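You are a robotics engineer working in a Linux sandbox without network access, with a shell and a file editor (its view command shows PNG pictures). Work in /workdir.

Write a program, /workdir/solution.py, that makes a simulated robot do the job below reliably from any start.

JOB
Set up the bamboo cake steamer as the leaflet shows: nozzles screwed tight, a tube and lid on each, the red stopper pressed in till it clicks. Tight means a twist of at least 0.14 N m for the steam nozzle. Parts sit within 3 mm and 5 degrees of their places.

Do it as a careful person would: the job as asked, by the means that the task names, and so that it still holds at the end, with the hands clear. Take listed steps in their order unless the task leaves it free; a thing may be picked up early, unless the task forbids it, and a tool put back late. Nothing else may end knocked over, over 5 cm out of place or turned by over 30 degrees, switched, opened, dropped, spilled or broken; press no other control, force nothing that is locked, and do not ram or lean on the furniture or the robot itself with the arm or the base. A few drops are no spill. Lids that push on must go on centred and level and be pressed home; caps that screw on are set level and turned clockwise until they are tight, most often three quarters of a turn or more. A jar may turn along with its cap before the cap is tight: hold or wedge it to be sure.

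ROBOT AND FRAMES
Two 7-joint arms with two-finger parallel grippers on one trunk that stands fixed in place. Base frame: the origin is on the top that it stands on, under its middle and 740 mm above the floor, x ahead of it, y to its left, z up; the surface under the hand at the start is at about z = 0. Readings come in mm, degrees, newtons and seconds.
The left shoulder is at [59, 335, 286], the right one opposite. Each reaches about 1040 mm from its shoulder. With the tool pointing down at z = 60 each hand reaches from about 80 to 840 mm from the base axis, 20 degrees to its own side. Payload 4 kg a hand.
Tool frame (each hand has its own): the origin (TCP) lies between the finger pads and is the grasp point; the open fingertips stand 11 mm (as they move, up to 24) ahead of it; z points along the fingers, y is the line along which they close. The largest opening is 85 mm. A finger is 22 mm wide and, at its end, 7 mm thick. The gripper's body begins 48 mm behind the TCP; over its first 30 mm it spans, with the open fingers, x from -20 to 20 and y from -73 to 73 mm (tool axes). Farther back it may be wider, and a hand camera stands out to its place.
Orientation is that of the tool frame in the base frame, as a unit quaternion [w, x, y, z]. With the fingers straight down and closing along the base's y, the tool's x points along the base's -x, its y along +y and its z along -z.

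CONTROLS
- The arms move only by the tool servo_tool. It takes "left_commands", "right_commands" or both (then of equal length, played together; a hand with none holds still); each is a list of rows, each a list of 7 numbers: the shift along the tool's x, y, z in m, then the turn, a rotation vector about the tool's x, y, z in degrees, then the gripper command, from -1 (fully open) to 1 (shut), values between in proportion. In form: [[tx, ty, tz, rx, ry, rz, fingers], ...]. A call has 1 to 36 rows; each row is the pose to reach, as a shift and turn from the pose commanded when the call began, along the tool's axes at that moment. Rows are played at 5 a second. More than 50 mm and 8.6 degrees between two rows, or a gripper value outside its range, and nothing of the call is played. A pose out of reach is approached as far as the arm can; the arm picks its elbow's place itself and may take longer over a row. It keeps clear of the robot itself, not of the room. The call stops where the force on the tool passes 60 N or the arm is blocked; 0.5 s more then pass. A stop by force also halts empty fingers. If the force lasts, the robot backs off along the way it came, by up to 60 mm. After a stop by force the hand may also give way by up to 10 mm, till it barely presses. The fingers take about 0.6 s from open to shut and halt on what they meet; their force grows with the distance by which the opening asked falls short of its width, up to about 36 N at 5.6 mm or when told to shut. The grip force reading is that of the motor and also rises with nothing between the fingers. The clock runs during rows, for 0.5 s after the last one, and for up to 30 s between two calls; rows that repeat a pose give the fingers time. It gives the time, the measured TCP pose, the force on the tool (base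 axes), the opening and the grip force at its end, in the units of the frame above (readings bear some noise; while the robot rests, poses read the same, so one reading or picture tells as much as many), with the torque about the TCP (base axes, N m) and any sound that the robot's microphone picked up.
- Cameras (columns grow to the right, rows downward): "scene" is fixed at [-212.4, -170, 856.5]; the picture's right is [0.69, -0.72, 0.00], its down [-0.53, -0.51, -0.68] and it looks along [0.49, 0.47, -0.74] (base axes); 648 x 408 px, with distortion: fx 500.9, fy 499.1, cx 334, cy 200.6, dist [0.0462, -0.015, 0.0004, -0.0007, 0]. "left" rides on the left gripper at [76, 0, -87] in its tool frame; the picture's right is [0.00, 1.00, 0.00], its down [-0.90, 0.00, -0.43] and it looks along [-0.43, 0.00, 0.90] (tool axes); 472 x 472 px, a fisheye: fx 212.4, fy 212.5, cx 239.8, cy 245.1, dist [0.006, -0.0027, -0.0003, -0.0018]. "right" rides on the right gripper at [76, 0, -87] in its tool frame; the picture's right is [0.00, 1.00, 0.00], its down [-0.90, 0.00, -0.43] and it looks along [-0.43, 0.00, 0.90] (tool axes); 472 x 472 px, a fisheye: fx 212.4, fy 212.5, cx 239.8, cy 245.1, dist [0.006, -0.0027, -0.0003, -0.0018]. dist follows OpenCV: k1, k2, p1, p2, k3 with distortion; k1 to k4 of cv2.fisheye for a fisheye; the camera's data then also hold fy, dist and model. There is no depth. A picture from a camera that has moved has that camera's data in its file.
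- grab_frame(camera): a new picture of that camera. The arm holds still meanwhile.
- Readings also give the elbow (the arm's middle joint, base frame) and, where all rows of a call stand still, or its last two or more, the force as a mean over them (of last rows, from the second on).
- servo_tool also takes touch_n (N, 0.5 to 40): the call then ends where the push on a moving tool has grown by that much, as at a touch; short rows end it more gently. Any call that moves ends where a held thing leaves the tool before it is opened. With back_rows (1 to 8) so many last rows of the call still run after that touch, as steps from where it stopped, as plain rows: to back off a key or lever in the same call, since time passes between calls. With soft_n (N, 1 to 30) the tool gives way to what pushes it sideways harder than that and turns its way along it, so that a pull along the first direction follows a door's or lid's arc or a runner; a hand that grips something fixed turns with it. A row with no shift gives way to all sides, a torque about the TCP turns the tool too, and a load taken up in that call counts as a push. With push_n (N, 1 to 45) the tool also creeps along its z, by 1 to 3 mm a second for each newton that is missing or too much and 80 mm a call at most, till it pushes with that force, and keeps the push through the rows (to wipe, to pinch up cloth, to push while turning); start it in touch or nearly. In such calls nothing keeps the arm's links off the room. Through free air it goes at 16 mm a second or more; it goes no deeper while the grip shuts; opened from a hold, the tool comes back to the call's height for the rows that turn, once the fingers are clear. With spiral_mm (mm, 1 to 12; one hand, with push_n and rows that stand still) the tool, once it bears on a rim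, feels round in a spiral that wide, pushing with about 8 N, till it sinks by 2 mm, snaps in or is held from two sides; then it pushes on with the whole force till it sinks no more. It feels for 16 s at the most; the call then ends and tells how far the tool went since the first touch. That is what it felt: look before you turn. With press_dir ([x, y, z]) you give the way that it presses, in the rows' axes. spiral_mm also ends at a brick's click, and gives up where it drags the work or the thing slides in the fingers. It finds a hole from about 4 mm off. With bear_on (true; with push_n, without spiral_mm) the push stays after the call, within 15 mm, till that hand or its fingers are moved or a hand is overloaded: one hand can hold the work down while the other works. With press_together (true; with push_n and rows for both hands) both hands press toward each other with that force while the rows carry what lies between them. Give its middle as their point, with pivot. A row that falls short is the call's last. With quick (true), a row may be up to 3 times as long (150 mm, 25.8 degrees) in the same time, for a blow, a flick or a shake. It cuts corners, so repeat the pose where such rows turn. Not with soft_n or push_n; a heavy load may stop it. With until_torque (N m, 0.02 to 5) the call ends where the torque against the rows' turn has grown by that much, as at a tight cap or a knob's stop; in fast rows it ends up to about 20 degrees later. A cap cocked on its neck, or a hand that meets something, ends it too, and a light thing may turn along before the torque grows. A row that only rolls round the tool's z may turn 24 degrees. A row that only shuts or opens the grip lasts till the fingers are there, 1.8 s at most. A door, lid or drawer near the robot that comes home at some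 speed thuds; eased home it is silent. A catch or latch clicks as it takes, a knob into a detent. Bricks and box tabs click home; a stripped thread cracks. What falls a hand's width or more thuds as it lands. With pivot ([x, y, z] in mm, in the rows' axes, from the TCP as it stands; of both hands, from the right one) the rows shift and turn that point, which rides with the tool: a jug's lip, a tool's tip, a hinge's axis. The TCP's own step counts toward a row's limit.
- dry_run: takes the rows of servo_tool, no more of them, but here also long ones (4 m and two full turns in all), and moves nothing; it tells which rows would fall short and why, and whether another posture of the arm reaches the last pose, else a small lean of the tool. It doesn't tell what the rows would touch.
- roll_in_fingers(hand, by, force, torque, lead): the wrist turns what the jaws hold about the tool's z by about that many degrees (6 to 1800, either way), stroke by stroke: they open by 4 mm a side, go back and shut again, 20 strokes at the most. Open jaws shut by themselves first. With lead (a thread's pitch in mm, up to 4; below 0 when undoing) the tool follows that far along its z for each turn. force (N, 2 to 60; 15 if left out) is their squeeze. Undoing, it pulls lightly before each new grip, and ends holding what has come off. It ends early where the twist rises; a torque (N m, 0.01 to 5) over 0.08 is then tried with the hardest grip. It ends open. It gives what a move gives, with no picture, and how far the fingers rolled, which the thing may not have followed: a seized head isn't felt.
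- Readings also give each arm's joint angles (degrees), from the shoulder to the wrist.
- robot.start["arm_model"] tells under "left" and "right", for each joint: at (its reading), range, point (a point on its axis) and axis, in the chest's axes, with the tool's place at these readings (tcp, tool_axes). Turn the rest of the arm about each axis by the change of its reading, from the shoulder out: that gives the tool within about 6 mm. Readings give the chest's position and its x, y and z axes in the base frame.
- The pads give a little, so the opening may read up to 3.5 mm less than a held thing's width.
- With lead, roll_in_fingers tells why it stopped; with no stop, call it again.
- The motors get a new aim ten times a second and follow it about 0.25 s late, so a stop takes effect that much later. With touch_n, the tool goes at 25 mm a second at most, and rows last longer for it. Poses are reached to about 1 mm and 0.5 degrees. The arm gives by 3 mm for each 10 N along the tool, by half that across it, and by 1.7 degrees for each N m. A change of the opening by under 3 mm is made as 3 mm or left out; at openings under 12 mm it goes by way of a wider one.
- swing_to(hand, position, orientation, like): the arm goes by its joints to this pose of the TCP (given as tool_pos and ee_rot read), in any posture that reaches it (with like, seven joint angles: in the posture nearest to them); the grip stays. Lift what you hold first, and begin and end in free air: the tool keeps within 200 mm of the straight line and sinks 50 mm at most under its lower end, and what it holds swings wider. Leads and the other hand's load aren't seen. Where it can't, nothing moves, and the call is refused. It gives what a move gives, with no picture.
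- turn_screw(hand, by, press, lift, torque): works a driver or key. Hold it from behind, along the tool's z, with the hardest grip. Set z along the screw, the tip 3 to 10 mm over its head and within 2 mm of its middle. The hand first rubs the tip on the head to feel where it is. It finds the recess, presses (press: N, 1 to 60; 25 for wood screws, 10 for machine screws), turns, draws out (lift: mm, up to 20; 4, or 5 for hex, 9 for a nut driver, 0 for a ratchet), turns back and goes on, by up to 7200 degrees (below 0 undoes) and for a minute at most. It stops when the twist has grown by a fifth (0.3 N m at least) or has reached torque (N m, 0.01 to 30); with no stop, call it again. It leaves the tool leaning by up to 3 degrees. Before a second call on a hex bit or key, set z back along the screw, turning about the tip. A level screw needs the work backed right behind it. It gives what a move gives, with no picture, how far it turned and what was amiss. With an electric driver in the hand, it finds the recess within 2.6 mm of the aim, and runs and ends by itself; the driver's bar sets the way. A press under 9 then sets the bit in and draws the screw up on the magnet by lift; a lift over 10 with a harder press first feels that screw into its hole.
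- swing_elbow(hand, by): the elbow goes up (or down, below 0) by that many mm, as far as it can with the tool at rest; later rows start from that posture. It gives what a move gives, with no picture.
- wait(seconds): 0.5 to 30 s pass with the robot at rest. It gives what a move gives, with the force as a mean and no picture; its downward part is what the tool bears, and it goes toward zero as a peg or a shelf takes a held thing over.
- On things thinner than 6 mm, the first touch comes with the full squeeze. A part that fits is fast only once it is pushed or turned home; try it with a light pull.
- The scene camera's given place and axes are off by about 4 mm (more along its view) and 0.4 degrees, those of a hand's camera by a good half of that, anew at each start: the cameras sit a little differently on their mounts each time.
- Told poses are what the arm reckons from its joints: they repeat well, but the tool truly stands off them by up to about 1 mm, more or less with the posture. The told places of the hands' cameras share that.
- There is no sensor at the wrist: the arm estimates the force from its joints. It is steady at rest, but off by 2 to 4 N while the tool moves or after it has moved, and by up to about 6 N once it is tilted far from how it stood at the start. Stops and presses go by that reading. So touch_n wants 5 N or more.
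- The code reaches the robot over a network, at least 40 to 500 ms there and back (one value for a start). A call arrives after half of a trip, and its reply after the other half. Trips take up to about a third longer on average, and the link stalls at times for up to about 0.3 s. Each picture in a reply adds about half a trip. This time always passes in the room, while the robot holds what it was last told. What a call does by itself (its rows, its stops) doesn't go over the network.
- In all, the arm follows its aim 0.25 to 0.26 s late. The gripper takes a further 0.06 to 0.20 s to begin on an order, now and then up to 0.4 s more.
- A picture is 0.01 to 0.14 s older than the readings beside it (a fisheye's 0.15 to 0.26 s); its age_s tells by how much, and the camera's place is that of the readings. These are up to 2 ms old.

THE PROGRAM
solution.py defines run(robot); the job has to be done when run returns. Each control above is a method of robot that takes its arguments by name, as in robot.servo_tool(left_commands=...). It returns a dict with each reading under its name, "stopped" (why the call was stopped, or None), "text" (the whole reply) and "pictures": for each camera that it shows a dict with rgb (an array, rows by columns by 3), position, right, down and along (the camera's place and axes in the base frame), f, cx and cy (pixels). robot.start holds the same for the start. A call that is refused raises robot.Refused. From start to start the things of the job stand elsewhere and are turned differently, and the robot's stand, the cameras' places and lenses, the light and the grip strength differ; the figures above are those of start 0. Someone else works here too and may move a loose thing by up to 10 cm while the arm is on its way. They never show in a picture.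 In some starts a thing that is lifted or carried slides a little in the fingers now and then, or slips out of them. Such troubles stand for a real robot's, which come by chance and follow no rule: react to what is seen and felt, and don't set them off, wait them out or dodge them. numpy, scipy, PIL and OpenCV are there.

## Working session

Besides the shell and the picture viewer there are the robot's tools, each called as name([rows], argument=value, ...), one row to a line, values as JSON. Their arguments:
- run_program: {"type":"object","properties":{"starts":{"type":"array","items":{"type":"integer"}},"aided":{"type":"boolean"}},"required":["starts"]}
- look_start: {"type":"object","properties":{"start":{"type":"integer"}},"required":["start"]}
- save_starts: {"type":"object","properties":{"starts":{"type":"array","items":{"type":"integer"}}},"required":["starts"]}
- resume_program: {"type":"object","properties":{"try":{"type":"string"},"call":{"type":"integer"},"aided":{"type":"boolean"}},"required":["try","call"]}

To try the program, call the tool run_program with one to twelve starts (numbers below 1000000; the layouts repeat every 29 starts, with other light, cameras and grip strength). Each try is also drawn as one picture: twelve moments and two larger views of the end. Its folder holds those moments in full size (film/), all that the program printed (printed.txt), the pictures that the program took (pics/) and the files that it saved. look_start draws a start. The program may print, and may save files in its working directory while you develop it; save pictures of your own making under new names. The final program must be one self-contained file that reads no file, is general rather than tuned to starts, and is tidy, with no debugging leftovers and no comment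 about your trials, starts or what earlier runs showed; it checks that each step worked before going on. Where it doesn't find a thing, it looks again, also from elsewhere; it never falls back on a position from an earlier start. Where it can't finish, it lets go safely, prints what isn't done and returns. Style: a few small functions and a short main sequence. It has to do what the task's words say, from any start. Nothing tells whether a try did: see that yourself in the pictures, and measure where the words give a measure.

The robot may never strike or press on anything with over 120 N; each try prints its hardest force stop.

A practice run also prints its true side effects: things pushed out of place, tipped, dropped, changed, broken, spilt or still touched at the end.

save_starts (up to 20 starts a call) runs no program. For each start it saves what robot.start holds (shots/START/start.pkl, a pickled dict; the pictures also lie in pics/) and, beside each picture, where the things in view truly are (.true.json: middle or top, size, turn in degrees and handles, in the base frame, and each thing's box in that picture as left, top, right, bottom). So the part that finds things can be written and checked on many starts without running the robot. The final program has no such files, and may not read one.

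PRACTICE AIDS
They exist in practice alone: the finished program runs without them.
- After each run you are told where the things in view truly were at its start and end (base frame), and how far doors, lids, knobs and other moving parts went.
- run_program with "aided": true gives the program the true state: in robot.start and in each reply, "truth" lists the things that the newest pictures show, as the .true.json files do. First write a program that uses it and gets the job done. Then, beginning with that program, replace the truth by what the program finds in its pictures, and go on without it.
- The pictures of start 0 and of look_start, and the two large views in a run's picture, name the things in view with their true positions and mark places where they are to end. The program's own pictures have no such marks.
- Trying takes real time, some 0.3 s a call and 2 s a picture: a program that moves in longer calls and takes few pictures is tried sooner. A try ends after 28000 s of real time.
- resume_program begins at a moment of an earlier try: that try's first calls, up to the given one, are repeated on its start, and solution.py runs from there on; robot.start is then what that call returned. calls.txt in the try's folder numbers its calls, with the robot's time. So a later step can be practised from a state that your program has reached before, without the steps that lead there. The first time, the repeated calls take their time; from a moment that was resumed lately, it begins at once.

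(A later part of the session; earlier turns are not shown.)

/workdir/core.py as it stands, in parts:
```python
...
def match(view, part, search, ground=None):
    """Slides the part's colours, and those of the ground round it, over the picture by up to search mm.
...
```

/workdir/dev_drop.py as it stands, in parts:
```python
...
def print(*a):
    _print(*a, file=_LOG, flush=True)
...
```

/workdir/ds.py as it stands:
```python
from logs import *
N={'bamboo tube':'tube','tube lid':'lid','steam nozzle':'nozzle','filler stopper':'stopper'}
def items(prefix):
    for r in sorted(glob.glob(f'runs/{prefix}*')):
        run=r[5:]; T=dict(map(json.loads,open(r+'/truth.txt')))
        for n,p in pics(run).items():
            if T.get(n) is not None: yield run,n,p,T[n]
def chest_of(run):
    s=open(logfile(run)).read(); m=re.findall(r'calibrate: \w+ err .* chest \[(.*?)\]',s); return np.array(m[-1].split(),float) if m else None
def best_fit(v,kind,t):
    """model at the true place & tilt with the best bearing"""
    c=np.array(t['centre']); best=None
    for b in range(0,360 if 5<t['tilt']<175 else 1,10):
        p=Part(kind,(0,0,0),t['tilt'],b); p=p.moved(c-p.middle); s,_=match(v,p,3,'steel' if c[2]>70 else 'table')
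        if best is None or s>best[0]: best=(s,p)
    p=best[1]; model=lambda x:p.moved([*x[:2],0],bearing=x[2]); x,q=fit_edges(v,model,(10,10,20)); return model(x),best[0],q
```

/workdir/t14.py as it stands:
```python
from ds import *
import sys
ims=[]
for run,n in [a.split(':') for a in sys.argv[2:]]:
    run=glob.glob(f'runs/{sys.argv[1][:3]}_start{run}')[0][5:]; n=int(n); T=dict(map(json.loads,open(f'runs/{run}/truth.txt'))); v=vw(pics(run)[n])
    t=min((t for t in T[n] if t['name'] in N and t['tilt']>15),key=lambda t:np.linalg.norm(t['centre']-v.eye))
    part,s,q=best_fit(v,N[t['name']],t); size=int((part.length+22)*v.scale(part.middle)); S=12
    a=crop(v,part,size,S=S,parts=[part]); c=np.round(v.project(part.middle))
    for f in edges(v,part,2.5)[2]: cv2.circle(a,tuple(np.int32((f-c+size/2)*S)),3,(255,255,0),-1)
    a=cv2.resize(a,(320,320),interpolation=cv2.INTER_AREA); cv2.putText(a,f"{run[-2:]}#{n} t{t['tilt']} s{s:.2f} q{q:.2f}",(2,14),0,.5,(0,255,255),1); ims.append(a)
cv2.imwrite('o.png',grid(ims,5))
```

run_program(starts=[20,22,23,26,28,50,60,67], aided=true)

```text
start 20: the program ran to its end; ended at 1255 s after 526 calls; force stops 0; side effects: none; picture: runs/016_start20/film.png
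truly, at the start (base frame, mm): steam chest middle [457.0, 109.0, 48.0], turned 98.0 degrees; bamboo tube middle [182.0, 418.0, 40.0], turned 45.0 degrees; tube lid middle [309.0, -182.0, 17.0], turned -9.0 degrees; bamboo tube middle [520.0, 381.0, 40.0], turned 29.0 degrees; tube lid middle [153.0, -275.0, 17.0], turned -54.0 degrees; bamboo tube middle [381.0, -207.0, 40.0], turned -136.0 degrees; tube lid middle [299.0, 106.0, 17.0], turned 71.0 degrees; steam nozzle middle [85.0, 88.0, 14.0], turned -79.0 degrees; steam nozzle middle [235.0, -9.0, 14.0], turned 84.0 degrees; steam nozzle middle [160.0, 82.0, 14.0], turned 88.0 degrees; filler stopper middle [304.0, 217.0, 15.0], turned 106.0 degrees; leaflet middle [695.0, 76.0, 133.0], turned -90.0 degrees; grated palm sugar jar middle [710.0, 420.0, 55.0], turned -96.0 degrees
truly, at the end (base frame, mm): steam chest middle [457.0, 109.0, 48.0], turned 97.0 degrees; bamboo tube middle [450.0, 160.0, 126.0], turned 120.0 degrees; tube lid middle [461.0, 79.0, 175.0], turned -20.0 degrees; bamboo tube middle [460.0, 79.0, 126.0], turned -56.0 degrees; tube lid middle [471.0, -2.0, 175.0], turned -18.0 degrees; bamboo tube middle [471.0, -2.0, 126.0], turned -111.0 degrees; tube lid middle [450.0, 160.0, 175.0], turned -42.0 degrees; steam nozzle middle [450.0, 161.0, 95.0], turned -97.0 degrees; steam nozzle middle [471.0, -2.0, 95.0], turned 55.0 degrees; steam nozzle middle [460.0, 79.0, 95.0], turned 34.0 degrees; filler stopper middle [440.0, 234.0, 98.0], turned 69.0 degrees; coarse rice flour box middle [730.0, 550.0, 80.0], turned -82.0 degrees; kopitiam cup middle [697.0, -482.0, 33.0], turned -60.0 degrees; grated palm sugar jar middle [710.0, 420.0, 55.0], turned -96.0 degrees

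start 22: the program ran to its end; ended at 1053 s after 426 calls; force stops 0; side effects: none; picture: runs/016_start22/film.png
truly, at the start (base frame, mm): steam chest middle [420.0, 40.0, 48.0], turned -114.0 degrees; bamboo tube middle [358.0, 292.0, 40.0], turned 87.0 degrees; tube lid middle [271.0, -312.0, 17.0], turned 54.0 degrees; bamboo tube middle [125.0, 410.0, 40.0], turned 152.0 degrees; tube lid middle [229.0, -229.0, 17.0], turned -86.0 degrees; bamboo tube middle [424.0, -327.0, 40.0], turned -6.0 degrees; tube lid middle [200.0, 76.0, 17.0], turned 150.0 degrees; steam nozzle middle [484.0, 293.0, 14.0], turned 172.0 degrees; steam nozzle middle [186.0, -130.0, 14.0], turned 69.0 degrees; steam nozzle middle [216.0, 153.0, 14.0], turned 97.0 degrees; filler stopper middle [187.0, 294.0, 15.0], turned -67.0 degrees; leaflet middle [694.0, 50.0, 133.0], turned -90.0 degrees; grated palm sugar jar middle [710.0, 420.0, 55.0], turned -96.0 degrees
truly, at the end (base frame, mm): steam chest middle [420.0, 40.0, 48.0], turned -114.0 degrees; bamboo tube middle [432.0, 67.0, 126.0], turned 27.0 degrees; tube lid middle [397.0, -8.0, 175.0], turned 94.0 degrees; bamboo tube middle [465.0, 142.0, 126.0], turned 41.0 degrees; tube lid middle [431.0, 67.0, 175.0], turned -29.0 degrees; bamboo tube middle [398.0, -7.0, 126.0], turned 126.0 degrees; tube lid middle [465.0, 142.0, 175.0], turned 178.0 degrees; steam nozzle middle [466.0, 142.0, 95.0], turned -157.0 degrees; steam nozzle middle [398.0, -7.0, 95.0], turned 87.0 degrees; steam nozzle middle [432.0, 68.0, 95.0], turned 163.0 degrees; filler stopper middle [368.0, -75.0, 98.0], turned -48.0 degrees; coarse rice flour box middle [730.0, 550.0, 80.0], turned -82.0 degrees; kopitiam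 cup middle [697.0, -482.0, 33.0], turned -60.0 degrees; grated palm sugar jar middle [710.0, 420.0, 55.0], turned -96.0 degrees

start 23: the program ran to its end; ended at 906 s after 374 calls; force stops 0; side effects: none; picture: runs/016_start23/film.png
truly, at the start (base frame, mm): steam chest middle [388.0, -271.0, 48.0], turned -81.0 degrees; bamboo tube middle [370.0, 26.0, 40.0], turned 128.0 degrees; tube lid middle [398.0, -553.0, 17.0], turned -33.0 degrees; bamboo tube middle [196.0, -79.0, 40.0], turned -45.0 degrees; tube lid middle [161.0, -282.0, 17.0], turned 72.0 degrees; bamboo tube middle [406.0, -640.0, 40.0], turned -5.0 degrees; tube lid middle [265.0, 10.0, 17.0], turned -55.0 degrees; steam nozzle middle [76.0, -141.0, 14.0], turned -132.0 degrees; steam nozzle middle [297.0, -544.0, 14.0], turned 22.0 degrees; steam nozzle middle [140.0, -3.0, 14.0], turned -68.0 degrees; filler stopper middle [251.0, -406.0, 15.0], turned -167.0 degrees; leaflet middle [647.0, -312.0, 133.0], turned -82.0 degrees; grated palm sugar jar middle [710.0, 120.0, 55.0], turned -96.0 degrees; kopitiam cup middle [697.0, -782.0, 33.0], turned -60.0 degrees
truly, at the end (base frame, mm): steam chest middle [388.0, -271.0, 48.0], turned -81.0 degrees; bamboo tube middle [384.0, -241.0, 126.0], turned -26.0 degrees; tube lid middle [396.0, -323.0, 175.0], turned -55.0 degrees; bamboo tube middle [397.0, -322.0, 126.0], turned -88.0 degrees; tube lid middle [384.0, -242.0, 175.0], turned 75.0 degrees; bamboo tube middle [370.0, -160.0, 126.0], turned 56.0 degrees; tube lid middle [370.0, -161.0, 175.0], turned -73.0 degrees; steam nozzle middle [383.0, -241.0, 95.0], turned -89.0 degrees; steam nozzle middle [397.0, -322.0, 95.0], turned 84.0 degrees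; steam nozzle middle [370.0, -160.0, 95.0], turned -67.0 degrees; filler stopper middle [409.0, -395.0, 98.0], turned 149.0 degrees; leaflet middle [647.0, -312.0, 133.0], turned -82.0 degrees

start 26: the program ran to its end; ended at 932 s after 388 calls; force stops 0; side effects: none; picture: runs/016_start26/film.png
truly, at the start (base frame, mm): steam chest middle [402.0, 158.0, 48.0], turned -96.0 degrees; bamboo tube middle [177.0, 309.0, 40.0], turned -87.0 degrees; tube lid middle [136.0, 112.0, 17.0], turned -151.0 degrees; bamboo tube middle [463.0, 565.0, 40.0], turned 54.0 degrees; tube lid middle [200.0, 40.0, 17.0], turned -2.0 degrees; bamboo tube middle [200.0, -44.0, 40.0], turned 179.0 degrees; tube lid middle [273.0, 569.0, 17.0], turned -149.0 degrees; steam nozzle middle [133.0, 193.0, 14.0], turned -171.0 degrees; steam nozzle middle [395.0, -109.0, 14.0], turned 102.0 degrees; steam nozzle middle [432.0, 412.0, 14.0], turned -51.0 degrees; filler stopper middle [258.0, 238.0, 15.0], turned -82.0 degrees; leaflet middle [655.0, 73.0, 133.0], turned -81.0 degrees; coarse rice flour box middle [730.0, 650.0, 80.0], turned -82.0 degrees; grated palm sugar jar middle [710.0, 520.0, 55.0], turned -96.0 degrees
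truly, at the end (base frame, mm): steam chest middle [402.0, 158.0, 48.0], turned -96.0 degrees; bamboo tube middle [137.0, 364.0, 21.0], turned -143.0 degrees; tube lid middle [405.0, 189.0, 175.0], turned -134.0 degrees; bamboo tube middle [405.0, 189.0, 126.0], turned -26.0 degrees; tube lid middle [397.0, 107.0, 175.0], turned 49.0 degrees; bamboo tube middle [397.0, 107.0, 126.0], turned 1.0 degrees; tube lid middle [273.0, 569.0, 17.0], turned -149.0 degrees; steam nozzle middle [397.0, 107.0, 95.0], turned -133.0 degrees; steam nozzle middle [414.0, 270.0, 95.0], turned -61.0 degrees; filler stopper middle [313.0, 135.0, 15.0], turned -39.0 degrees; grated palm sugar jar middle [710.0, 520.0, 55.0], turned -96.0 degrees; coarse rice flour box middle [730.0, 650.0, 80.0], turned -82.0 degrees
FAILED stopper 0
FAILED tube 3

start 28: the program ran to its end; ended at 1013 s after 660 calls; force stops 0; side effects: putu nozzle0 on the floor; pressed on work wall w with the arm or base; picture: runs/016_start28/film.png
truly, at the start (base frame, mm): steam chest middle [425.0, -91.0, 48.0], turned -94.0 degrees; bamboo tube middle [411.0, 196.0, 40.0], turned -122.0 degrees; tube lid middle [201.0, -236.0, 17.0], turned -165.0 degrees; bamboo tube middle [140.0, 162.0, 40.0], turned -67.0 degrees; tube lid middle [262.0, 175.0, 17.0], turned -9.0 degrees; bamboo tube middle [165.0, -42.0, 40.0], turned -37.0 degrees; tube lid middle [225.0, 282.0, 17.0], turned -178.0 degrees; steam nozzle middle [445.0, 358.0, 14.0], turned -41.0 degrees; steam nozzle middle [470.0, -343.0, 14.0], turned 160.0 degrees; steam nozzle middle [282.0, 89.0, 14.0], turned 57.0 degrees; filler stopper middle [250.0, -160.0, 15.0], turned 73.0 degrees; leaflet middle [655.0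, -107.0, 133.0], turned -92.0 degrees; grated palm sugar jar middle [710.0, 320.0, 55.0], turned -96.0 degrees
truly, at the end (base frame, mm): steam chest middle [425.0, -91.0, 48.0], turned -94.0 degrees; bamboo tube middle [411.0, 196.0, 40.0], turned -122.0 degrees; tube lid middle [201.0, -236.0, 17.0], turned -165.0 degrees; bamboo tube middle [140.0, 162.0, 40.0], turned -67.0 degrees; tube lid middle [262.0, 175.0, 17.0], turned -9.0 degrees; bamboo tube middle [165.0, -42.0, 40.0], turned -37.0 degrees; tube lid middle [225.0, 282.0, 17.0], turned -178.0 degrees; steam nozzle middle [-305.0, 450.0, -726.0], turned -175.0 degrees; steam nozzle middle [421.0, -143.0, 95.0], turned 18.0 degrees; steam nozzle middle [427.0, -61.0, 95.0], turned -153.0 degrees; filler stopper middle [416.0, -217.0, 98.0], turned 36.0 degrees; kopitiam cup middle [697.0, -582.0, 33.0], turned -60.0 degrees; coarse rice flour box middle [730.0, 450.0, 80.0], turned -82.0 degrees
FAILED nozzle 3
FAILED tube 1
FAILED tube 2

start 50: the program ran to its end; ended at 1180 s after 432 calls; force stops 0; side effects: none; picture: runs/016_start50/film.png
truly, at the start (base frame, mm): steam chest middle [369.0, -53.0, 48.0], turned -90.0 degrees; bamboo tube middle [355.0, 310.0, 40.0], turned -137.0 degrees; tube lid middle [359.0, -366.0, 17.0], turned 152.0 degrees; bamboo tube middle [298.0, 244.0, 40.0], turned -178.0 degrees; tube lid middle [246.0, -307.0, 17.0], turned -73.0 degrees; bamboo tube middle [204.0, -191.0, 40.0], turned -86.0 degrees; tube lid middle [174.0, -102.0, 17.0], turned -153.0 degrees; steam nozzle middle [200.0, 79.0, 14.0], turned 49.0 degrees; steam nozzle middle [105.0, 21.0, 14.0], turned -122.0 degrees; steam nozzle middle [108.0, 191.0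, 14.0], turned -129.0 degrees; filler stopper middle [418.0, -294.0, 15.0], turned 12.0 degrees; leaflet middle [589.0, 12.0, 133.0], turned -82.0 degrees
truly, at the end (base frame, mm): steam chest middle [369.0, -53.0, 48.0], turned -90.0 degrees; bamboo tube middle [368.0, 59.0, 126.0], turned 172.0 degrees; tube lid middle [369.0, -23.0, 175.0], turned -177.0 degrees; bamboo tube middle [369.0, -23.0, 126.0], turned 82.0 degrees; tube lid middle [369.0, -106.0, 175.0], turned -47.0 degrees; bamboo tube middle [369.0, -105.0, 126.0], turned -175.0 degrees; tube lid middle [368.0, 58.0, 175.0], turned -99.0 degrees; steam nozzle middle [369.0, -23.0, 95.0], turned -108.0 degrees; steam nozzle middle [369.0, -105.0, 95.0], turned 161.0 degrees; filler stopper middle [370.0, -179.0, 98.0], turned 35.0 degrees; kopitiam cup middle [697.0, -582.0, 33.0], turned -60.0 degrees; coarse rice flour box middle [730.0, 450.0, 80.0], turned -82.0 degrees

start 60: the program ran to its end; ended at 1101 s after 476 calls; force stops 0; side effects: none; picture: runs/016_start60/film.png
truly, at the start (base frame, mm): steam chest middle [423.0, 285.0, 48.0], turned 103.0 degrees; bamboo tube middle [501.0, 558.0, 40.0], turned 49.0 degrees; tube lid middle [298.0, -68.0, 17.0], turned -30.0 degrees; bamboo tube middle [177.0, 263.0, 40.0], turned -151.0 degrees; tube lid middle [523.0, -116.0, 17.0], turned 27.0 degrees; bamboo tube middle [220.0, -95.0, 40.0], turned -37.0 degrees; tube lid middle [405.0, 26.0, 17.0], turned 66.0 degrees; steam nozzle middle [99.0, 427.0, 14.0], turned -176.0 degrees; steam nozzle middle [258.0, -199.0, 14.0], turned 6.0 degrees; steam nozzle middle [294.0, 16.0, 14.0], turned 90.0 degrees; filler stopper middle [111.0, 65.0, 15.0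], turned -59.0 degrees; leaflet middle [675.0, 245.0, 133.0], turned -87.0 degrees; grated palm sugar jar middle [710.0, 520.0, 55.0], turned -96.0 degrees
truly, at the end (base frame, mm): steam chest middle [423.0, 285.0, 48.0], turned 103.0 degrees; bamboo tube middle [412.0, 336.0, 126.0], turned 122.0 degrees; tube lid middle [429.0, 255.0, 175.0], turned 29.0 degrees; bamboo tube middle [429.0, 256.0, 126.0], turned 2.0 degrees; tube lid middle [447.0, 175.0, 175.0], turned 62.0 degrees; bamboo tube middle [447.0, 176.0, 126.0], turned 32.0 degrees; tube lid middle [412.0, 335.0, 175.0], turned 112.0 degrees; steam nozzle middle [412.0, 336.0, 95.0], turned 48.0 degrees; steam nozzle middle [448.0, 176.0, 95.0], turned 52.0 degrees; filler stopper middle [396.0, 408.0, 98.0], turned 43.0 degrees; grated palm sugar jar middle [710.0, 520.0, 55.0], turned -96.0 degrees; coarse rice flour box middle [730.0, 650.0, 80.0], turned -82.0 degrees

start 67: the program ran to its end; ended at 1162 s after 480 calls; force stops 0; side effects: none; picture: runs/016_start67/film.png
truly, at the start (base frame, mm): steam chest middle [361.0, -99.0, 48.0], turned -83.0 degrees; bamboo tube middle [237.0, 289.0, 40.0], turned -40.0 degrees; tube lid middle [419.0, -360.0, 17.0], turned 95.0 degrees; bamboo tube middle [419.0, 236.0, 40.0], turned 48.0 degrees; tube lid middle [186.0, 111.0, 17.0], turned -2.0 degrees; bamboo tube middle [306.0, -362.0, 40.0], turned 113.0 degrees; tube lid middle [442.0, 351.0, 17.0], turned 110.0 degrees; steam nozzle middle [236.0, 191.0, 14.0], turned 74.0 degrees; steam nozzle middle [224.0, -350.0, 14.0], turned 169.0 degrees; steam nozzle middle [110.0, 67.0, 14.0], turned 124.0 degrees; filler stopper middle [216.0, -28.0,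 15.0], turned -121.0 degrees; leaflet middle [650.0, -165.0, 133.0], turned -80.0 degrees
truly, at the end (base frame, mm): steam chest middle [361.0, -99.0, 48.0], turned -83.0 degrees; bamboo tube middle [347.0, 12.0, 126.0], turned -64.0 degrees; tube lid middle [358.0, -70.0, 175.0], turned 112.0 degrees; bamboo tube middle [357.0, -70.0, 126.0], turned 178.0 degrees; tube lid middle [367.0, -150.0, 175.0], turned -46.0 degrees; bamboo tube middle [368.0, -151.0, 126.0], turned 0.0 degrees; tube lid middle [348.0, 11.0, 175.0], turned 81.0 degrees; steam nozzle middle [368.0, -151.0, 95.0], turned -143.0 degrees; filler stopper middle [378.0, -224.0, 98.0], turned -171.0 degrees; kopitiam cup middle [697.0, -582.0, 33.0], turned -60.0 degrees; coarse rice flour box middle [730.0, 450.0, 80.0], turned -82.0 degrees
```

```bash
cd /workdir && python3 ev.py 016 "" 330
```

```text
016_start20
   nozzle 3 c236,-11r |LOST c177,-5r IN
   nozzle 2 c159,81r DROP |LOST c213,86r IN
   nozzle 1 c84,88r DROP |LOST c139,106r IN
   tube 2 c518,380l DROP |LOST #192T(494,381,21,90) c494,378/L90lh-50 put420,360L0 |LOST #202T(388,338,21,90) c388,337/L90lh50 put330,-30L0 o40.9 | c327,-34l IN
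   tube 1 c182,420l put270,330L0 o41.6 | c270,330l DROP |LOST #266T(281,397,21,90) c281,396/L90rh-50 put300,360L0 o40.2 | #283T(298,351,40,180) c298,351l IN
   lid 1 c299,106l DROP |LOST #342T(259,105,17,180) c252,102/L123rh-100 put180,180L123 o44.4 | #359T(169,179,17,180) c180,180/L123rh-70 x c158,183/L123rh-120 put180,180L123 o43.8 | #384T(178,179,17,180) c180,180/L123rh-70 x c167,181/L123rh-120 put150,150L123 o44.1 | #409T(148,149,17,180) c150,150/L123rh-70 x c136,148/L123rh-120 put180,21...180,210L123 |LOST c253,285l IN
016_start22
   nozzle 2 c215,151l DROP |LOST #108T(338,85,17,109) c337,86/L109rh-130 put270,120L109 o42.8 | #146T(271,120,17,109) c271,120/L109rh-90 put270,120L0 o42.8 | c268,129r IN
   nozzle 3 c488,295l DROP |LOST #199T(476,253,17,109) c476,254/L109lh-80 put480,300L0 o42.8 | c476,302l IN
   tube 1 c424,-324r DROP |LOST #255T(479,-453,40,180) c479,-455r IN
   tube 3 c123,411l put270,300L0 o41.2 | c269,300l DROP |LOST #314T(219,330,21,90) c217,331/L90rh-40 put300,270L0 o40.5 | #333T(300,270,40,180) c300,270l IN
   lid 3 c199,74l DROP |LOST c302,127/L123rh-80 c302,126r IN
016_start23
   stopper 0 c250,-406r DROP |LOST c264,-404r IN
   nozzle 1 c296,-546r DROP |LOST c309,-490r IN
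   nozzle 3 c135,1l DROP |LOST #140T(245,-102,16,110) c248,-103/L109lh-90 put120,-150L0 o40.7 | c134,-163l IN
   tube 1 c404,-639r DROP |LOST #196T(284,-501,21,90) c284,-502/L90rh-90 put300,120L90 o41.2 | #210T(300,131,21,90) c299,131/L90rh-50 put300,90L0 o40.7 | c198,-78r IN
   tube 3 c298,98r DROP |LOST #269T(300,114,21,90) c299,113/L90rh-40 put330,-30L0 o40.5 | c330,-30r IN
   lid 1 c399,-552r DROP |LOST c338,-634r IN
016_start26
   stopper 0 c259,235r DROP |LOST #45T(313,135,15,180) |no stopper is found within reach FAILED
   nozzle 1 c396,-110l DROP |LOST #97T(316,-261,14,180) c320,-257/L109lh-60 c317,-262/L180lh-130 put330,-210L109 |LOST c386,-296/L109lh-80 c387,-311r IN
   nozzle 2 c134,192r SPIRAL IN
   nozzle 3 c433,412l DROP |LOST c438,377l |LOST #207T(472,355,17,109) c473,351l c474,354/L109lh-120 put420,420L109 o26.9 | #224T(420,427,17,110) c421,427/L109lh-90 put420,420L0 o42.9 | c418,426l IN
   tube 1 c201,-46l DROP |LOST #280T(246,-168,21,90) c248,-170/L90lh-50 put300,-90L0 o40.3 | c298,-99l IN
   tube 2 c177,307r DROP |LOST #325T(137,364,21,90) c464,564l IN
   tube 3 #347T(137,364,21,90) |no tube is found within reach FAILED
016_start28
   nozzle 2 c285,85r DROP |LOST #99T(312,27,14,180) c313,27/L180rh-150 put270,-300L109 o42.8 | #113T(270,-299,17,109) c270,-300/L109lh-90 put300,-90L0 o42.8 | c288,-90l IN
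   nozzle 3 c446,357l DROP |LOST #165T(398,295,17,109) c396,294/L109lh-100 put390,300L109 o42.8 | #178T(390,299,17,109) c388,298/L109lh70 put450,600L0 |BUMP put450,600L0 |BUMP put450,600L0 |BUMP put450,600L0 |BUMP put450,600L0 |BUMP put450,600L0 |BUMP put450,600L0 |BUMP put450,600L0 |BUMP put450,600L0 |BUMP put450,600L0 |BUMP put450,600L0 |...00L0 |BUMP FAILED put450,600L0
   tube 1 put450,600L0 |BUMP put450,600L0 |BUMP put450,600L0 |BUMP put450,600L0 |BUMP put450,600L0 |BUMP put450,600L0 |BUMP put450,600L0 |BUMP put450,600L0 |BUMP put450,600L0 |BUMP put450,600L0 |BUMP put450,600L0 |BUMP put450,600L0 |BUMP put450,600L0 |BUMP put450,600L0 |BUMP put450,600L0 |BUMP put450,600L0 |BUMP put450,600L0 |BUMP put450,...00L0 |BUMP FAILED put450,600L0
   tube 2 put450,600L0 |BUMP put450,600L0 |BUMP put450,600L0 |BUMP put450,600L0 |BUMP put450,600L0 |BUMP put450,600L0 |BUMP put450,600L0 |BUMP put450,600L0 |BUMP put450,600L0 |BUMP put450,600L0 |BUMP put450,600L0 |BUMP put450,600L0 |BUMP put450,600L0 |BUMP put450,600L0 |BUMP put450,600L0 |BUMP put450,600L0 |BUMP put450,600L0 |BUMP put450,...t450,600L0 put120,-540L0 o64.0
016_start50
   nozzle 2 c200,78l DROP |LOST #101T(269,40,17,113) c268,30/L109rh-130 c269,40/L109lh-140 put150,60L109 o27.2 | #134T(150,53,17,111) c150,52/L109rh-90 put240,30L0 o42.8 | c234,45l IN
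   nozzle 3 c108,191r DROP |LOST c149,172r IN
   tube 1 c203,-188r DROP |LOST #228T(226,-248,21,90) c226,-248/L90lh-70 put150,-180L90 o40.0 | #245T(152,-181,21,90) c152,-182/L90lh-50 put180,-180L0 |LOST #255T(171,-254,21,90) c172,-255/L90lh-50 put180,-180L0 o41.6 | #270T(188,-185,40,180) c189,-186l SPIRAL IN
   tube 2 c300,242l DROP |LOST #297T(241,160,21,90) c242,160/L90rh-90 put240,180L90 o40.4 | #312T(239,187,21,90) c240,186/L90rh-50 put240,180L0 o41.2 | #329T(246,182,40,180) c247,181l IN
   lid 1 c358,-368r DROP |LOST c249,-307l IN
016_start60
   stopper 0 c103,60l DROP |LOST #67T(385,99,15,62) c383,98l put330,120L0 o35.3 | #80T(312,109,15,62) c315,104l c313,107/L62lh20 put330,120L0 o31.5 | c330,118l IN
   nozzle 2 c294,13l DROP |LOST c322,47l IN
   nozzle 1 c100,424l put240,420L0 o29.0 | c240,420l DROP |LOST #209T(238,436,17,109) c238,436/L109lh-140 put210,420L109 o42.7 | #223T(209,421,17,109) c211,420/L109rh-70 put240,210L0 o42.7 | c235,198l IN
   tube 2 c178,261r DROP |LOST #297T(265,204,21,90) c264,203/L90rh-60 put300,210L90 o40.2 | #313T(298,212,21,90) c298,212/L90rh-50 put300,210L0 o40.9 | c290,208l IN
   tube 1 c500,556l DROP |LOST #360T(417,553,21,90) c417,550/L90lh-80 put270,90L90 o41.3 | #374T(271,104,21,90) c271,101/L90rh-50 put300,150L0 o40.2 | c290,148l IN
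   lid 3 c523,-115l DROP |LOST c515,-97l IN
016_start67
   stopper 0 c214,-28r |LOST c220,56r IN
   nozzle 1 c224,-348l DROP |LOST c306,-228^l SPIRAL IN
   nozzle 2 c108,67l DROP |LOST c139,48l IN
   tube 1 c310,-365r DROP |LOST #184T(257,-382,21,90) c256,-383/L90lh-50 put240,-300L0 |NOGO put300,210L0 |LOST #206T(195,389,21,90) c195,387/L90rh-70 put240,210L90 o40.7 | #221T(242,210,21,90) c241,210/L90rh-50 put240,180L0 o40.5 | c247,178r |LOST #246T(248,97,21,90) c247,96/L90rh-80 put270,210L90 o41.1 | #259T(271,209,21,90) c271,209/L9...300,150L0 o41.1 | c297,152r IN
   tube 2 c419,236r DROP |LOST #299T(477,145,21,90) c477,143/L90rh-50 put300,150L0 o40.5 | c294,148r IN
   lid 1 c419,-362r DROP |LOST #364T(487,-313,15,123) c487,-312/L123rh-120 put240,210L123 o42.5 | #378T(243,197,15,123) c242,196/L123rh-70 put240,180L0 |NOGO #392T(571,206,15,123) put300,180L0 |LOST c194,111/L123rh-110 c572,207/L123rh-70 put300,180L0 o44.4 | c186,110r IN
```

```bash
cd /workdir && cat > seg.py <<'EOF'
import sys,re
run,a,b=sys.argv[1],int(sys.argv[2]),int(sys.argv[3]); n=0
for l in open(f'runs/{run}/log.txt'):
    m=re.match(r'\s+#(\d+)',l); n=int(m[1]) if m else n
    if a<=n<=b and 'find_parts' not in l:
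        l=re.sub(r' +',' ',re.sub(r' Tz\S+|servo_t| cpu \S+|left_=|right=','',l.rstrip())).replace('[ ','[').replace(' ]',']')
        print(l[:int(sys.argv[4]) if len(sys.argv)>4 else 200])
EOF
python3 seg.py 016_start28 178 196 230; echo ...; tail -22 runs/016_start28/log.txt | grep '#' | cut -c1-250; grep -n -m1 NOGO /dev/null; grep -n "does not get" runs/016_start67/log.txt
```

```text
 #178 pic left ODD steam nozzle [390.0, 299.0, 17.0] tilt 109
== nozzle seat 3 clock 508.9 real 535
 choose: nozzle [387.6 298. 16.6] lean 109.0 b 44 left held lean 70 pose [385.7 296.2 27.6 44. 39.]
 #179 514.7 l 20 [435.7 417.5 185.7 -63.2 10.1] F[1. 3.6 -0.8] o64.9 J[-17 22 -15 105 17 59 56]
 #180 519.4 l 20 [353.8 382.9 131.1 10.9 30.] F[1.8 2.7 0.4] o64.9 J[-10 35 1 103 -1 72 0]
 #181 522.0 l 10 [386.2 295.8 115.7 44.1 38.8] F[-0.4 2.8 -0.2] o64.9 J[-11 41 3 100 -21 75 -18]
 #183 pic left ODD steam nozzle [390.0, 299.0, 17.0] tilt 109
 sight nozzle at [388.6 298.3 16.6] score 0.96 q 0.88 -> [-0. -0. 0.] (109.0, 44) true [390.0, 299.0, 17.0] tilt 109 z [-16.0, 49.0]
 #184 528.0 l 3 touch=9 [386.2 296.3 27.3 43.5 39.3] F[-1.4 1.5 1.2] o64.9 J[-11 52 2 100 -23 65 -14]
 #185 529.6 l 1 [386.1 296.3 27.6 43.5 39.3] F[-0.3 2.1 1.2] o42.8 J[-11 52 2 100 -23 65 -14]
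 insert: False
 resting_place: [450. 600. 13.5] lean 0.0 0.03353934463152086 pose [447.3 610.1 20.9 285. -58.]
 #186 534.5 l 20 [543.1 639.4 70.9 -42.5 -33.2] F[-1.6 2.9 -1.3] o42.8 J[-69 58 -37 82 -4 46 93]
 #187 536.5 l 7 [451.3 608.4 67.1 -73.8 -57.1] F[-3.9 4.8 -2.4] o42.8 J[-78 76 -47 65 -1 83 122] stopped in row 7 (left hand): the arm was blocked; the commanded pose is now the measured one {'the left forearm leant on something, 
fit nozzle 3 - the arm met something on its way
 #188 537.8 l 5 [450.1 607.9 129.5 -74.1 -57.2] F[-4.3 1.8 -1.6] o42.8 J[-79 71 -49 66 -3 87 119] stopped in row 3 (left hand): the arm was blocked; the commanded pose is now the measured one {'the left forearm leant on something,
 #190 pic left
== nozzle seat 3 clock 538.9 real 564
 insert: False
 resting_place: [450. 600. 13.5] lean 0.0 0.03353934463152086 pose [447.3 610.1 20.9 285. -58.]
 #191 540.5 l 4 [446.5 604.3 130.5 -75.1 -57.8] F[-2.5 3.5 -3.] o42.8 J[-79 71 -49 66 -3 88 119] stopped in row 4 (left hand): the arm was blocked (forearm on something outside); the commanded pose is now th {'the left forearm lea
fit nozzle 3 - the arm met something on its way
 #192 541.6 l 3 [446.3 603.1 177.3 -75.1 -57.8] F[-3.2 3.1 -1.5] o42.8 J[-79 67 -50 65 -5 91 117] stopped in row 3 (left hand): the arm was blocked; the commanded pose is now the measured one {'the left forearm leant on something,
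 #194 pic left
== nozzle seat 3 clock 542.8 real 569
 insert: False
 resting_place: [450. 600. 13.5] lean 0.0 0.03353934463152086 pose [447.3 610.1 20.9 285. -58.]
 #195 544.5 l 5 [444.5 603.3 177.4 -75.5 -58.] F[-1.2 3.1 -2.4] o42.8 J[-79 67 -50 65 -5 92 117] stopped in row 4 (left hand): the arm was blocked (forearm on something outside); the commanded pose is now th {'the left forearm lea
fit nozzle 3 - the arm met something on its way
 #196 545.5 l 2 [445. 602.5 261.8 -75.6 -57.7] F[-4. 3. -4.3] o42.8 J[-79 61 -52 61 -9 98 112] {'the left forearm leant on something, up to 20 N': '', 'hardest press of base, trunk or arm so far': '67 N', 'stops so far': 5}
...
  #640 972.5 l servo_t left_=7 [440.7 599.2 260.8 -75.9 -58.8] F[-2.5  2.4 -2.6] Tz0.33 o42.8 J[-78  60 -49  62 -11  99 113] stopped in row 3 (left hand): the arm was blocked (forearm on something outside); the commanded pose is now th {'the left for
  #641 977.2 l servo_t left_=20 [ 382.8  140.4  240.9 -124.1  -12.3] F[ 0.   4.1 -0.3] Tz0.15 o64.0 J[-21  25 -57 102   9  64  86]  {'the left forearm leant on something, up to 5 N': '', 'heard': 'thud, thud, thud, thud', 'hardest press of base, trun
  #642 979.0 l servo_t left_=6 [ 430.6   21.1  260.  -134.8   -0.3] F[-0.5  4.3 -0.7] Tz0.13 o64.0 J[ 11  34 -49  81  26  77  74]  {'hardest press of base, trunk or arm so far': '100 N', 'stops so far': 120}
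  #643 981.0 l swing_e by=100 [ 430.9   21.1  260.  -134.8    0.2] F[-0.1  3.9 -0.6] Tz0.11 o64.0 J[ 29  27 -17  81   8  73  88]  {'left hand out of reach, approached as far as the arm can': 'row 1', 'hardest press of base, trunk or arm so far': '100
  #645 pic left
  #646 984.1 l servo_t left_=5 [ 424.9  -61.   260.7 -135.3   -0.3] F[ 0.   3.5 -0.3] Tz0.23 o64.0 J[ 38  34 -16  69   9  78  82]  {'hardest press of base, trunk or arm so far': '100 N', 'stops so far': 120}
  #648 pic left
  #649 987.1 l servo_t left_=5 [ 419.9 -142.6  260.4 -135.     0.2] F[ 0.   1.2 -1.2] Tz0.15 o64.0 J[ 46  43 -15  53  10  85  76]  {'hardest press of base, trunk or arm so far': '100 N', 'stops so far': 120}
  #651 pic left
  #652 993.5 l servo_t left_=20 [ 126.1 -531.6   43.1 -119.9  -57.8] F[-2.4  2.1  0.4] Tz0.46 o64.0 J[ 58  83 -46  48 -14  23  79]  {'hardest press of base, trunk or arm so far': '100 N', 'stops so far': 120}
  #653 996.4 l swing_e by=100 [ 125.7 -532.    43.4 -119.9  -57.9] F[-3.2  3.   0. ] Tz0.58 o64.0 J[ 69  76 -10  49 -70  34 106]  {'left hand out of reach, approached as far as the arm can': 'row 1', 'hardest press of base, trunk or arm so far': '100
  #654 998.1 l servo_t left_=1 touch=6 [ 125.5 -531.6   19.9 -120.1  -58.2] F[-2.7  4.4  5.3] Tz0.46 o64.0 J[ 68  79 -12  48 -71  34 109]  {'hardest press of base, trunk or arm so far': '100 N', 'stops so far': 120}
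  #655 999.8 l servo_t left_=1 [ 125.1 -530.7   16.4 -119.9  -58. ] F[-0.7  1.9  0. ] Tz0.21 o84.8 J[ 68  79 -12  48 -71  33 109]  {'hardest press of base, trunk or arm so far': '100 N', 'stops so far': 120}
  #656 1000.9 l servo_t left_=2 [ 124.9 -530.4   96.7 -120.   -57.9] F[-1.6  2.1 -0.5] Tz0.46 o84.8 J[ 69  71 -10  51 -67  35 100]  {'hardest press of base, trunk or arm so far': '100 N', 'stops so far': 120}
  #657 1005.6 l servo_t left_=20 [367.8 -39.9 167.3 -67.1 -30.5] F[-1.9  3.7 -1. ] Tz0.23 o84.8 J[ 51  20  11 123 -60  19  80]  {'hardest press of base, trunk or arm so far': '100 N', 'stops so far': 120}
  #658 1010.3 l servo_t left_=20 [385.8 450.  274.7  15.4  -7.2] F[-1.1  2.  -1.9] Tz0.21 o84.8 J[ 38   2  62 112  -4  60  11]  {'hardest press of base, trunk or arm so far': '100 N', 'stops so far': 120}
  #659 1011.7 l servo_t left_=4 [363.4 542.3 300.1  34.7   0.2] F[-1.7  0.2 -2.6] Tz0.03 o84.8 J[ 19  17  70  99 -16  76  20]  {'hardest press of base, trunk or arm so far': '100 N', 'stops so far': 120}
  #660 1012.9 l swing_e by=100 [363.8 542.1 299.9  34.7   0.2] F[-0.9  3.1 -1.4] Tz0.14 o84.8 J[ 16  15  64  99 -14  75  17]  {'left hand out of reach, approached as far as the arm can': 'row 1', 'hardest press of base, trunk or arm so far': '100 N',
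269:fit tube 1 - the arm does not get there
532:fit lid 1 - the arm does not get there
```

View /workdir/runs/016_start28/film.png

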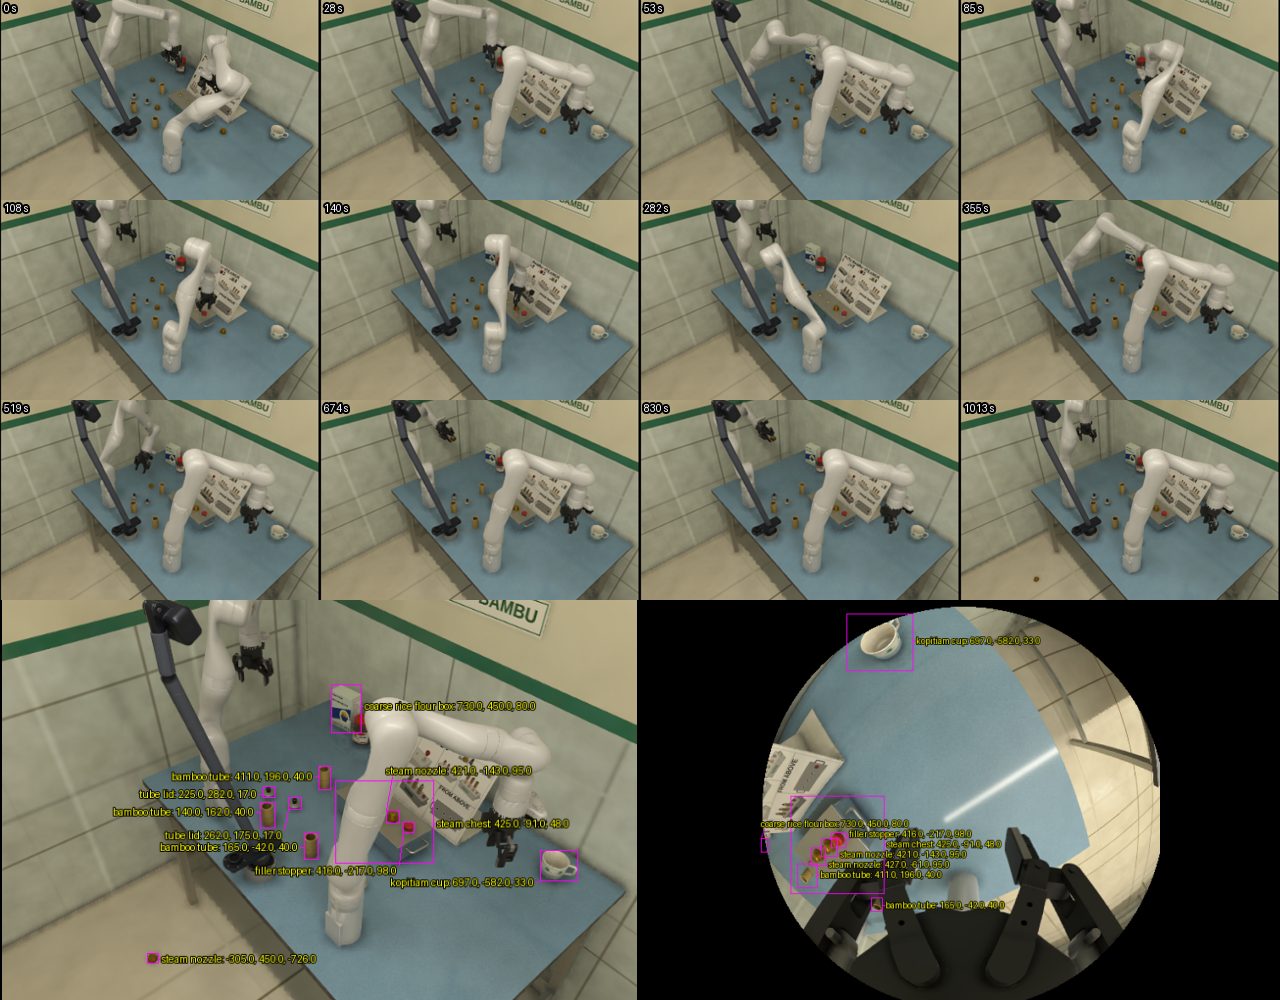

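```bash
cd /workdir && python3 seg.py 016_start67 188 206 190; echo; python3 seg.py 016_start67 381 396 190; echo; for r in runs/016*; do grep -B1 "left the tool" $r/log.txt | grep -v '^--' | sed 's/  */ /g; s/ Tz[^ ]*//; s/ J\[.*//; s/servo_t//; s/ F\[[^]]*\]//' | cut -c1-120 | sed "s/^/${r:14} /"; done
```

```text
 #188 600.2 l 20 [335. 24.4 182.1 -40.2 -23.7] F[0.4 0.1 -0.9] o63.6 J[38 12 -15 127 23 20 -32]
 #189 603.4 l 13 [252.8 -376.5 111.1 -61.2 -39.9] F[2.2 0.4 -1.6] o63.6 J[84 48 8 86 38 11 -55]
 #191 pic left ODD bamboo tube [257.0, -382.0, 21.0] tilt 90
 sight tube at [257. -383.7 20.5] score 1.00 q 0.96 -> [-0. 0. 0.] (90.0, 130) true [257.0, -382.0, 21.0] tilt 90 z [-1.0, 42.0]
 #192 609.3 l 3 touch=9 [254.5 -378.2 28. -64.9 -40.2] F[0.6 -1.1 -2.1] o63.6 J[88 57 16 87 37 -3 -56]
 #193 611.0 l 1 [254.4 -378.2 28.2 -64.9 -40.3] F[0.3 -1.4 -2.1] o41.6 J[88 57 16 87 37 -3 -56]
 insert: False
 resting_place: [240. -300. 40.1] lean 0.0 14.779984872579178 pose [235.1 -295.1 59.1 135. 43.]
 #194 613.8 l 20 [190.9 -354.8 82.4 -80.3 -32.4] F[1.1 -0.5 -1.8] o41.6 J[68 50 -18 87 45 16 -37] {'left hand out of reach, approached as far as the arm can': "row 7 (row 7: the arm would me
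 #195 614.8 l 20 [191. -354.6 82.3 -80.3 -32.4] F[0.9 -0.5 -1.9] o41.6 J[68 50 -18 87 45 16 -37] {'left hand out of reach, approached as far as the arm can': "row 2 (row 2: the arm would mee
 #196 615.8 l 20 [191. -354.6 82.3 -80.3 -32.4] F[0.9 -0.6 -1.9] o41.6 J[68 50 -18 87 45 16 -37] {'left hand out of reach, approached as far as the arm can': "row 2 (row 2: the arm would mee
 #197 618.1 l 6 [191.3 -354.7 254.7 -80.3 -32.4] F[2.9 -1.6 -1.8] o41.6 J[56 42 -44 76 44 44 -28] {'left hand out of reach, approached as far as the arm can': 'row 5 (row 5: the arm would me
 #198 623.3 l swing_t [362.6 542.1 339.8 34.7 -0.1] F[0.8 0.5 -1.8] o41.1 J[-35 8 0 92 0 80 0]
fit tube 1 - the arm does not get there
 #199 624.1 l 1 [362.5 542. 339.7 35.2 -0.1] F[1. -1.2 -0.6] o41.1 J[-35 8 0 92 0 80 0]
 #201 pic left
== tube seat 1 clock 625.2 real 659
 insert: False
 resting_place: [300. 210. 40.1] lean 0.0 14.779984872579178 pose [295.1 205.1 59.1 225. 43.]
 #202 630.3 l 20 [235.2 351.7 193. -48.9 23.3] F[2.5 -2.2 0.] o0.0 J[-8 8 -25 129 16 65 22] stopped in row 19 (left hand): the held thing left the tool; the commanded pose is now the measure
fit tube 1 - the tube is not in the fingers
 #203 631.6 l 1 [234.9 351.7 192.6 -48.9 23.4] F[1.6 -1.7 0.4] o60.1 J[-7 8 -25 129 17 65 21]
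 #204 632.6 l 2 [234.7 352.1 260.8 -48.9 23.] F[4.2 0. -1.9] o60.1 J[-9 0 -24 121 13 79 30]
 #206 pic left ODD bamboo tube [195.0, 389.0, 21.0] tilt 90
== tube seat 1 clock 633.7 real 669
 choose: tube [195.4 387.1 20.5] lean 90.0 b 144 right held lean -70 pose [198.2 385.1 30.2 143.6 -20.]

 #382 pic right ODD tube lid [243.0, 197.0, 15.0] tilt 123
 sight lid at [242.3 196.3 15.5] score 0.68 q 0.39 -> [-0.7 -0.1 0.] (123.0, 13) true [243.0, 197.0, 15.0] tilt 123 z [-19.0, 50.0]
 #383 986.4 r 4 touch=9 [242. 196.7 25.1 -181.7 -53.2] F[-0.3 1.7 2.7] o67.5 J[46 78 -15 46 -27 92 133]
 #384 988.1 r 1 [242. 196.8 25.4 -181.8 -53.2] F[-0.2 1.6 2.8] o43.1 J[46 78 -15 46 -27 92 133]
 insert: False
 resting_place: [240. 180. 17.] lean 0.0 15.095810774901679 pose [249.5 182.5 28.3 15. 43.]
 #385 992.1 r 20 [443.1 279.9 274.4 -247. -14.9] F[2.5 0.8 2.1] o42.9 J[53 66 12 2 -25 104 57] {'right hand out of reach, approached as far as the arm can': 'row 15 (row 15: joint 4 at its e
 #386 993.7 r 19 [443.5 277.6 277.5 -247.4 -14.7] F[3.5 0.6 2.] o42.9 J[52 66 15 2 -28 104 56] {'right hand out of reach, approached as far as the arm can': 'row 2 (row 2: joint 4 at its end
 #387 995.2 r 19 [444.4 274.6 281.1 -248.8 -14.1] F[2.3 1.4 2.4] o42.9 J[53 65 16 2 -28 105 55] {'right hand out of reach, approached as far as the arm can': 'row 2 (row 2: joint 4 at its en
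 #388 996.9 r 2 [443. 272.5 290.3 -248.8 -14.3] F[0.7 0.9 1.1] o42.9 J[53 64 18 2 -31 105 55] {'right hand out of reach, approached as far as the arm can': 'row 1 (row 1: joint 4 at its end 
 #389 999.4 r swing_t [513.3 199.8 299. -267.4 -12.9] F[2.2 -0.9 1.7] o0.0 J[50 54 21 25 -27 94 50] stopped (right hand): the held thing left the tool; the commanded pose is now the measured
fit lid 1 - the arm does not get there
 #390 1000.2 r 1 [508.4 204.2 298.7 -266.9 -13.3] F[2.7 -0.9 0.8] o0.0 J[50 54 20 24 -27 95 50]
 #392 pic right ODD tube lid [571.0, 206.0, 15.0] tilt 123
== lid seat 1 clock 1001.3 real 1059
 insert: False
 resting_place: [300. 180. 17.] lean 0.0 15.095810774901679 pose [290.2 180. 28.3 180. 43.]
 #393 1008.1 r 20 [314.6 129.3 107.2 -194.5 34.5] F[-0.2 0.2 1.1] o0.0 J[96 46 26 92 22 48 73]
 #394 1010.1 r 5 [290.5 180.6 49. -179.7 42.8] F[0.6 0. 0.9] o0.0 J[103 55 25 94 38 38 61]
fit lid 1 - the lid is not in the fingers
 #395 1011.3 r 1 [290.6 180.2 49. -179.9 42.9] F[1.4 1.1 0.8] o60.7 J[103 55 25 94 38 38 61]
 #396 1012.9 r 5 [291.1 179.7 260.5 -179.9 42.7] F[1.5 -1.1 1.1] o60.7 J[101 34 22 85 35 62 80]

20  resting_place: [420. 360. 40.1] lean 0.0 -0.019541326400940306 pose [420. 367. 59.5 90. 43. ] cpu 0.0
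20  #198 612.2 l  left_=20 [493.2 384.7 182.2 -84. -39.9] o0.0
20  resting_place: [180. 210. 15.5] lean 123.0 0.29938888338381275 pose [174.8 210. 40.2 180. -13. ] cpu 1.0
20  #494 1205.0 r  right=20 [188.3 245.5 73.8 59.9 -13.2] o0.0
26  resting_place: [ 330. -210. 16.6] lean 109.0 0.0 pose [ 317.9 -210. 40.9 180. 21. ] cpu 0.1
26  #114 200.4 l  left_=20 [ 284.4 -229.6 78.3 -127.7 -40.3] o0.0
26  #202 532.8 l  left_=1 [438.1 375.7 30.8 82.1 -0. ] o28.5
26  #203 534.2 l  left_=20 [433.6 367.6 114.3 65.9 0.2] o0.0
50  resting_place: [ 180. -180. 40.1] lean 0.0 15.244742735572572 pose [ 186.5 -183.8 59.7 330. 43. ] cpu 0.0
50  #251 797.5 l  left_=20 [ 215.3 -270.1 91.5 -169.4 -27.1] o0.0
67  resting_place: [300. 210. 40.1] lean 0.0 14.779984872579178 pose [295.1 205.1 59.1 225. 43. ] cpu 0.0
67  #202 630.3 l  left_=20 [235.2 351.7 193. -48.9 23.3] o0.0
67  #241 714.7 r  right=1 [248. 179.2 72. 22.3 0.2] o41.1
67  #242 716.5 r  right=14 [268.4 88.3 171.3 19.7 0.1] o0.0
67  #388 996.9 r  right=2 [ 443. 272.5 290.3 -248.8 -14.3] o42.9
67  #389 999.4 r swing_t [ 513.3 199.8 299. -267.4 -12.9] o0.0
```

```bash
cd /workdir && awk '/#45 pic/,/FAILED stopper/' runs/016_start26/log.txt | grep -E "pic|find_parts" | sed 's/  */ /g; s/ cpu.*//' | grep -oE "#[0-9]+ pic \w+( ODD)?|\('stopper[^)]*\)" | tr '\n' ' '; echo; awk '/#347 pic/,/FAILED tube/' runs/016_start26/log.txt | grep -E "pic|find_parts" | grep -oE "#[0-9]+ pic \w+( ODD bamboo)?|\('tube[^)]*\)" | tr '\n' ' '; python3 t14.py 016 26:45 26:48 26:51 26:54 20:342 20:359 20:384
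```

```text
#45 pic right ODD #48 pic right ODD #51 pic right ODD #54 pic right ODD #60 pic left ODD #63 pic left ODD #66 pic left ODD ('stopper', 315, 135, 180.0, np.float64(0.1310974728077759) #69 pic left ODD #73 pic left ODD #76 pic left ODD #80 pic left ODD #83 pic left ODD #86 pic left ODD ('stopper', 314, 135, 180.0, np.float64(0.15731526069216809) 
#347 pic left ODD bamboo ('tube', 138, 363, 90.0, np.float64(128.11417295837896) 
```

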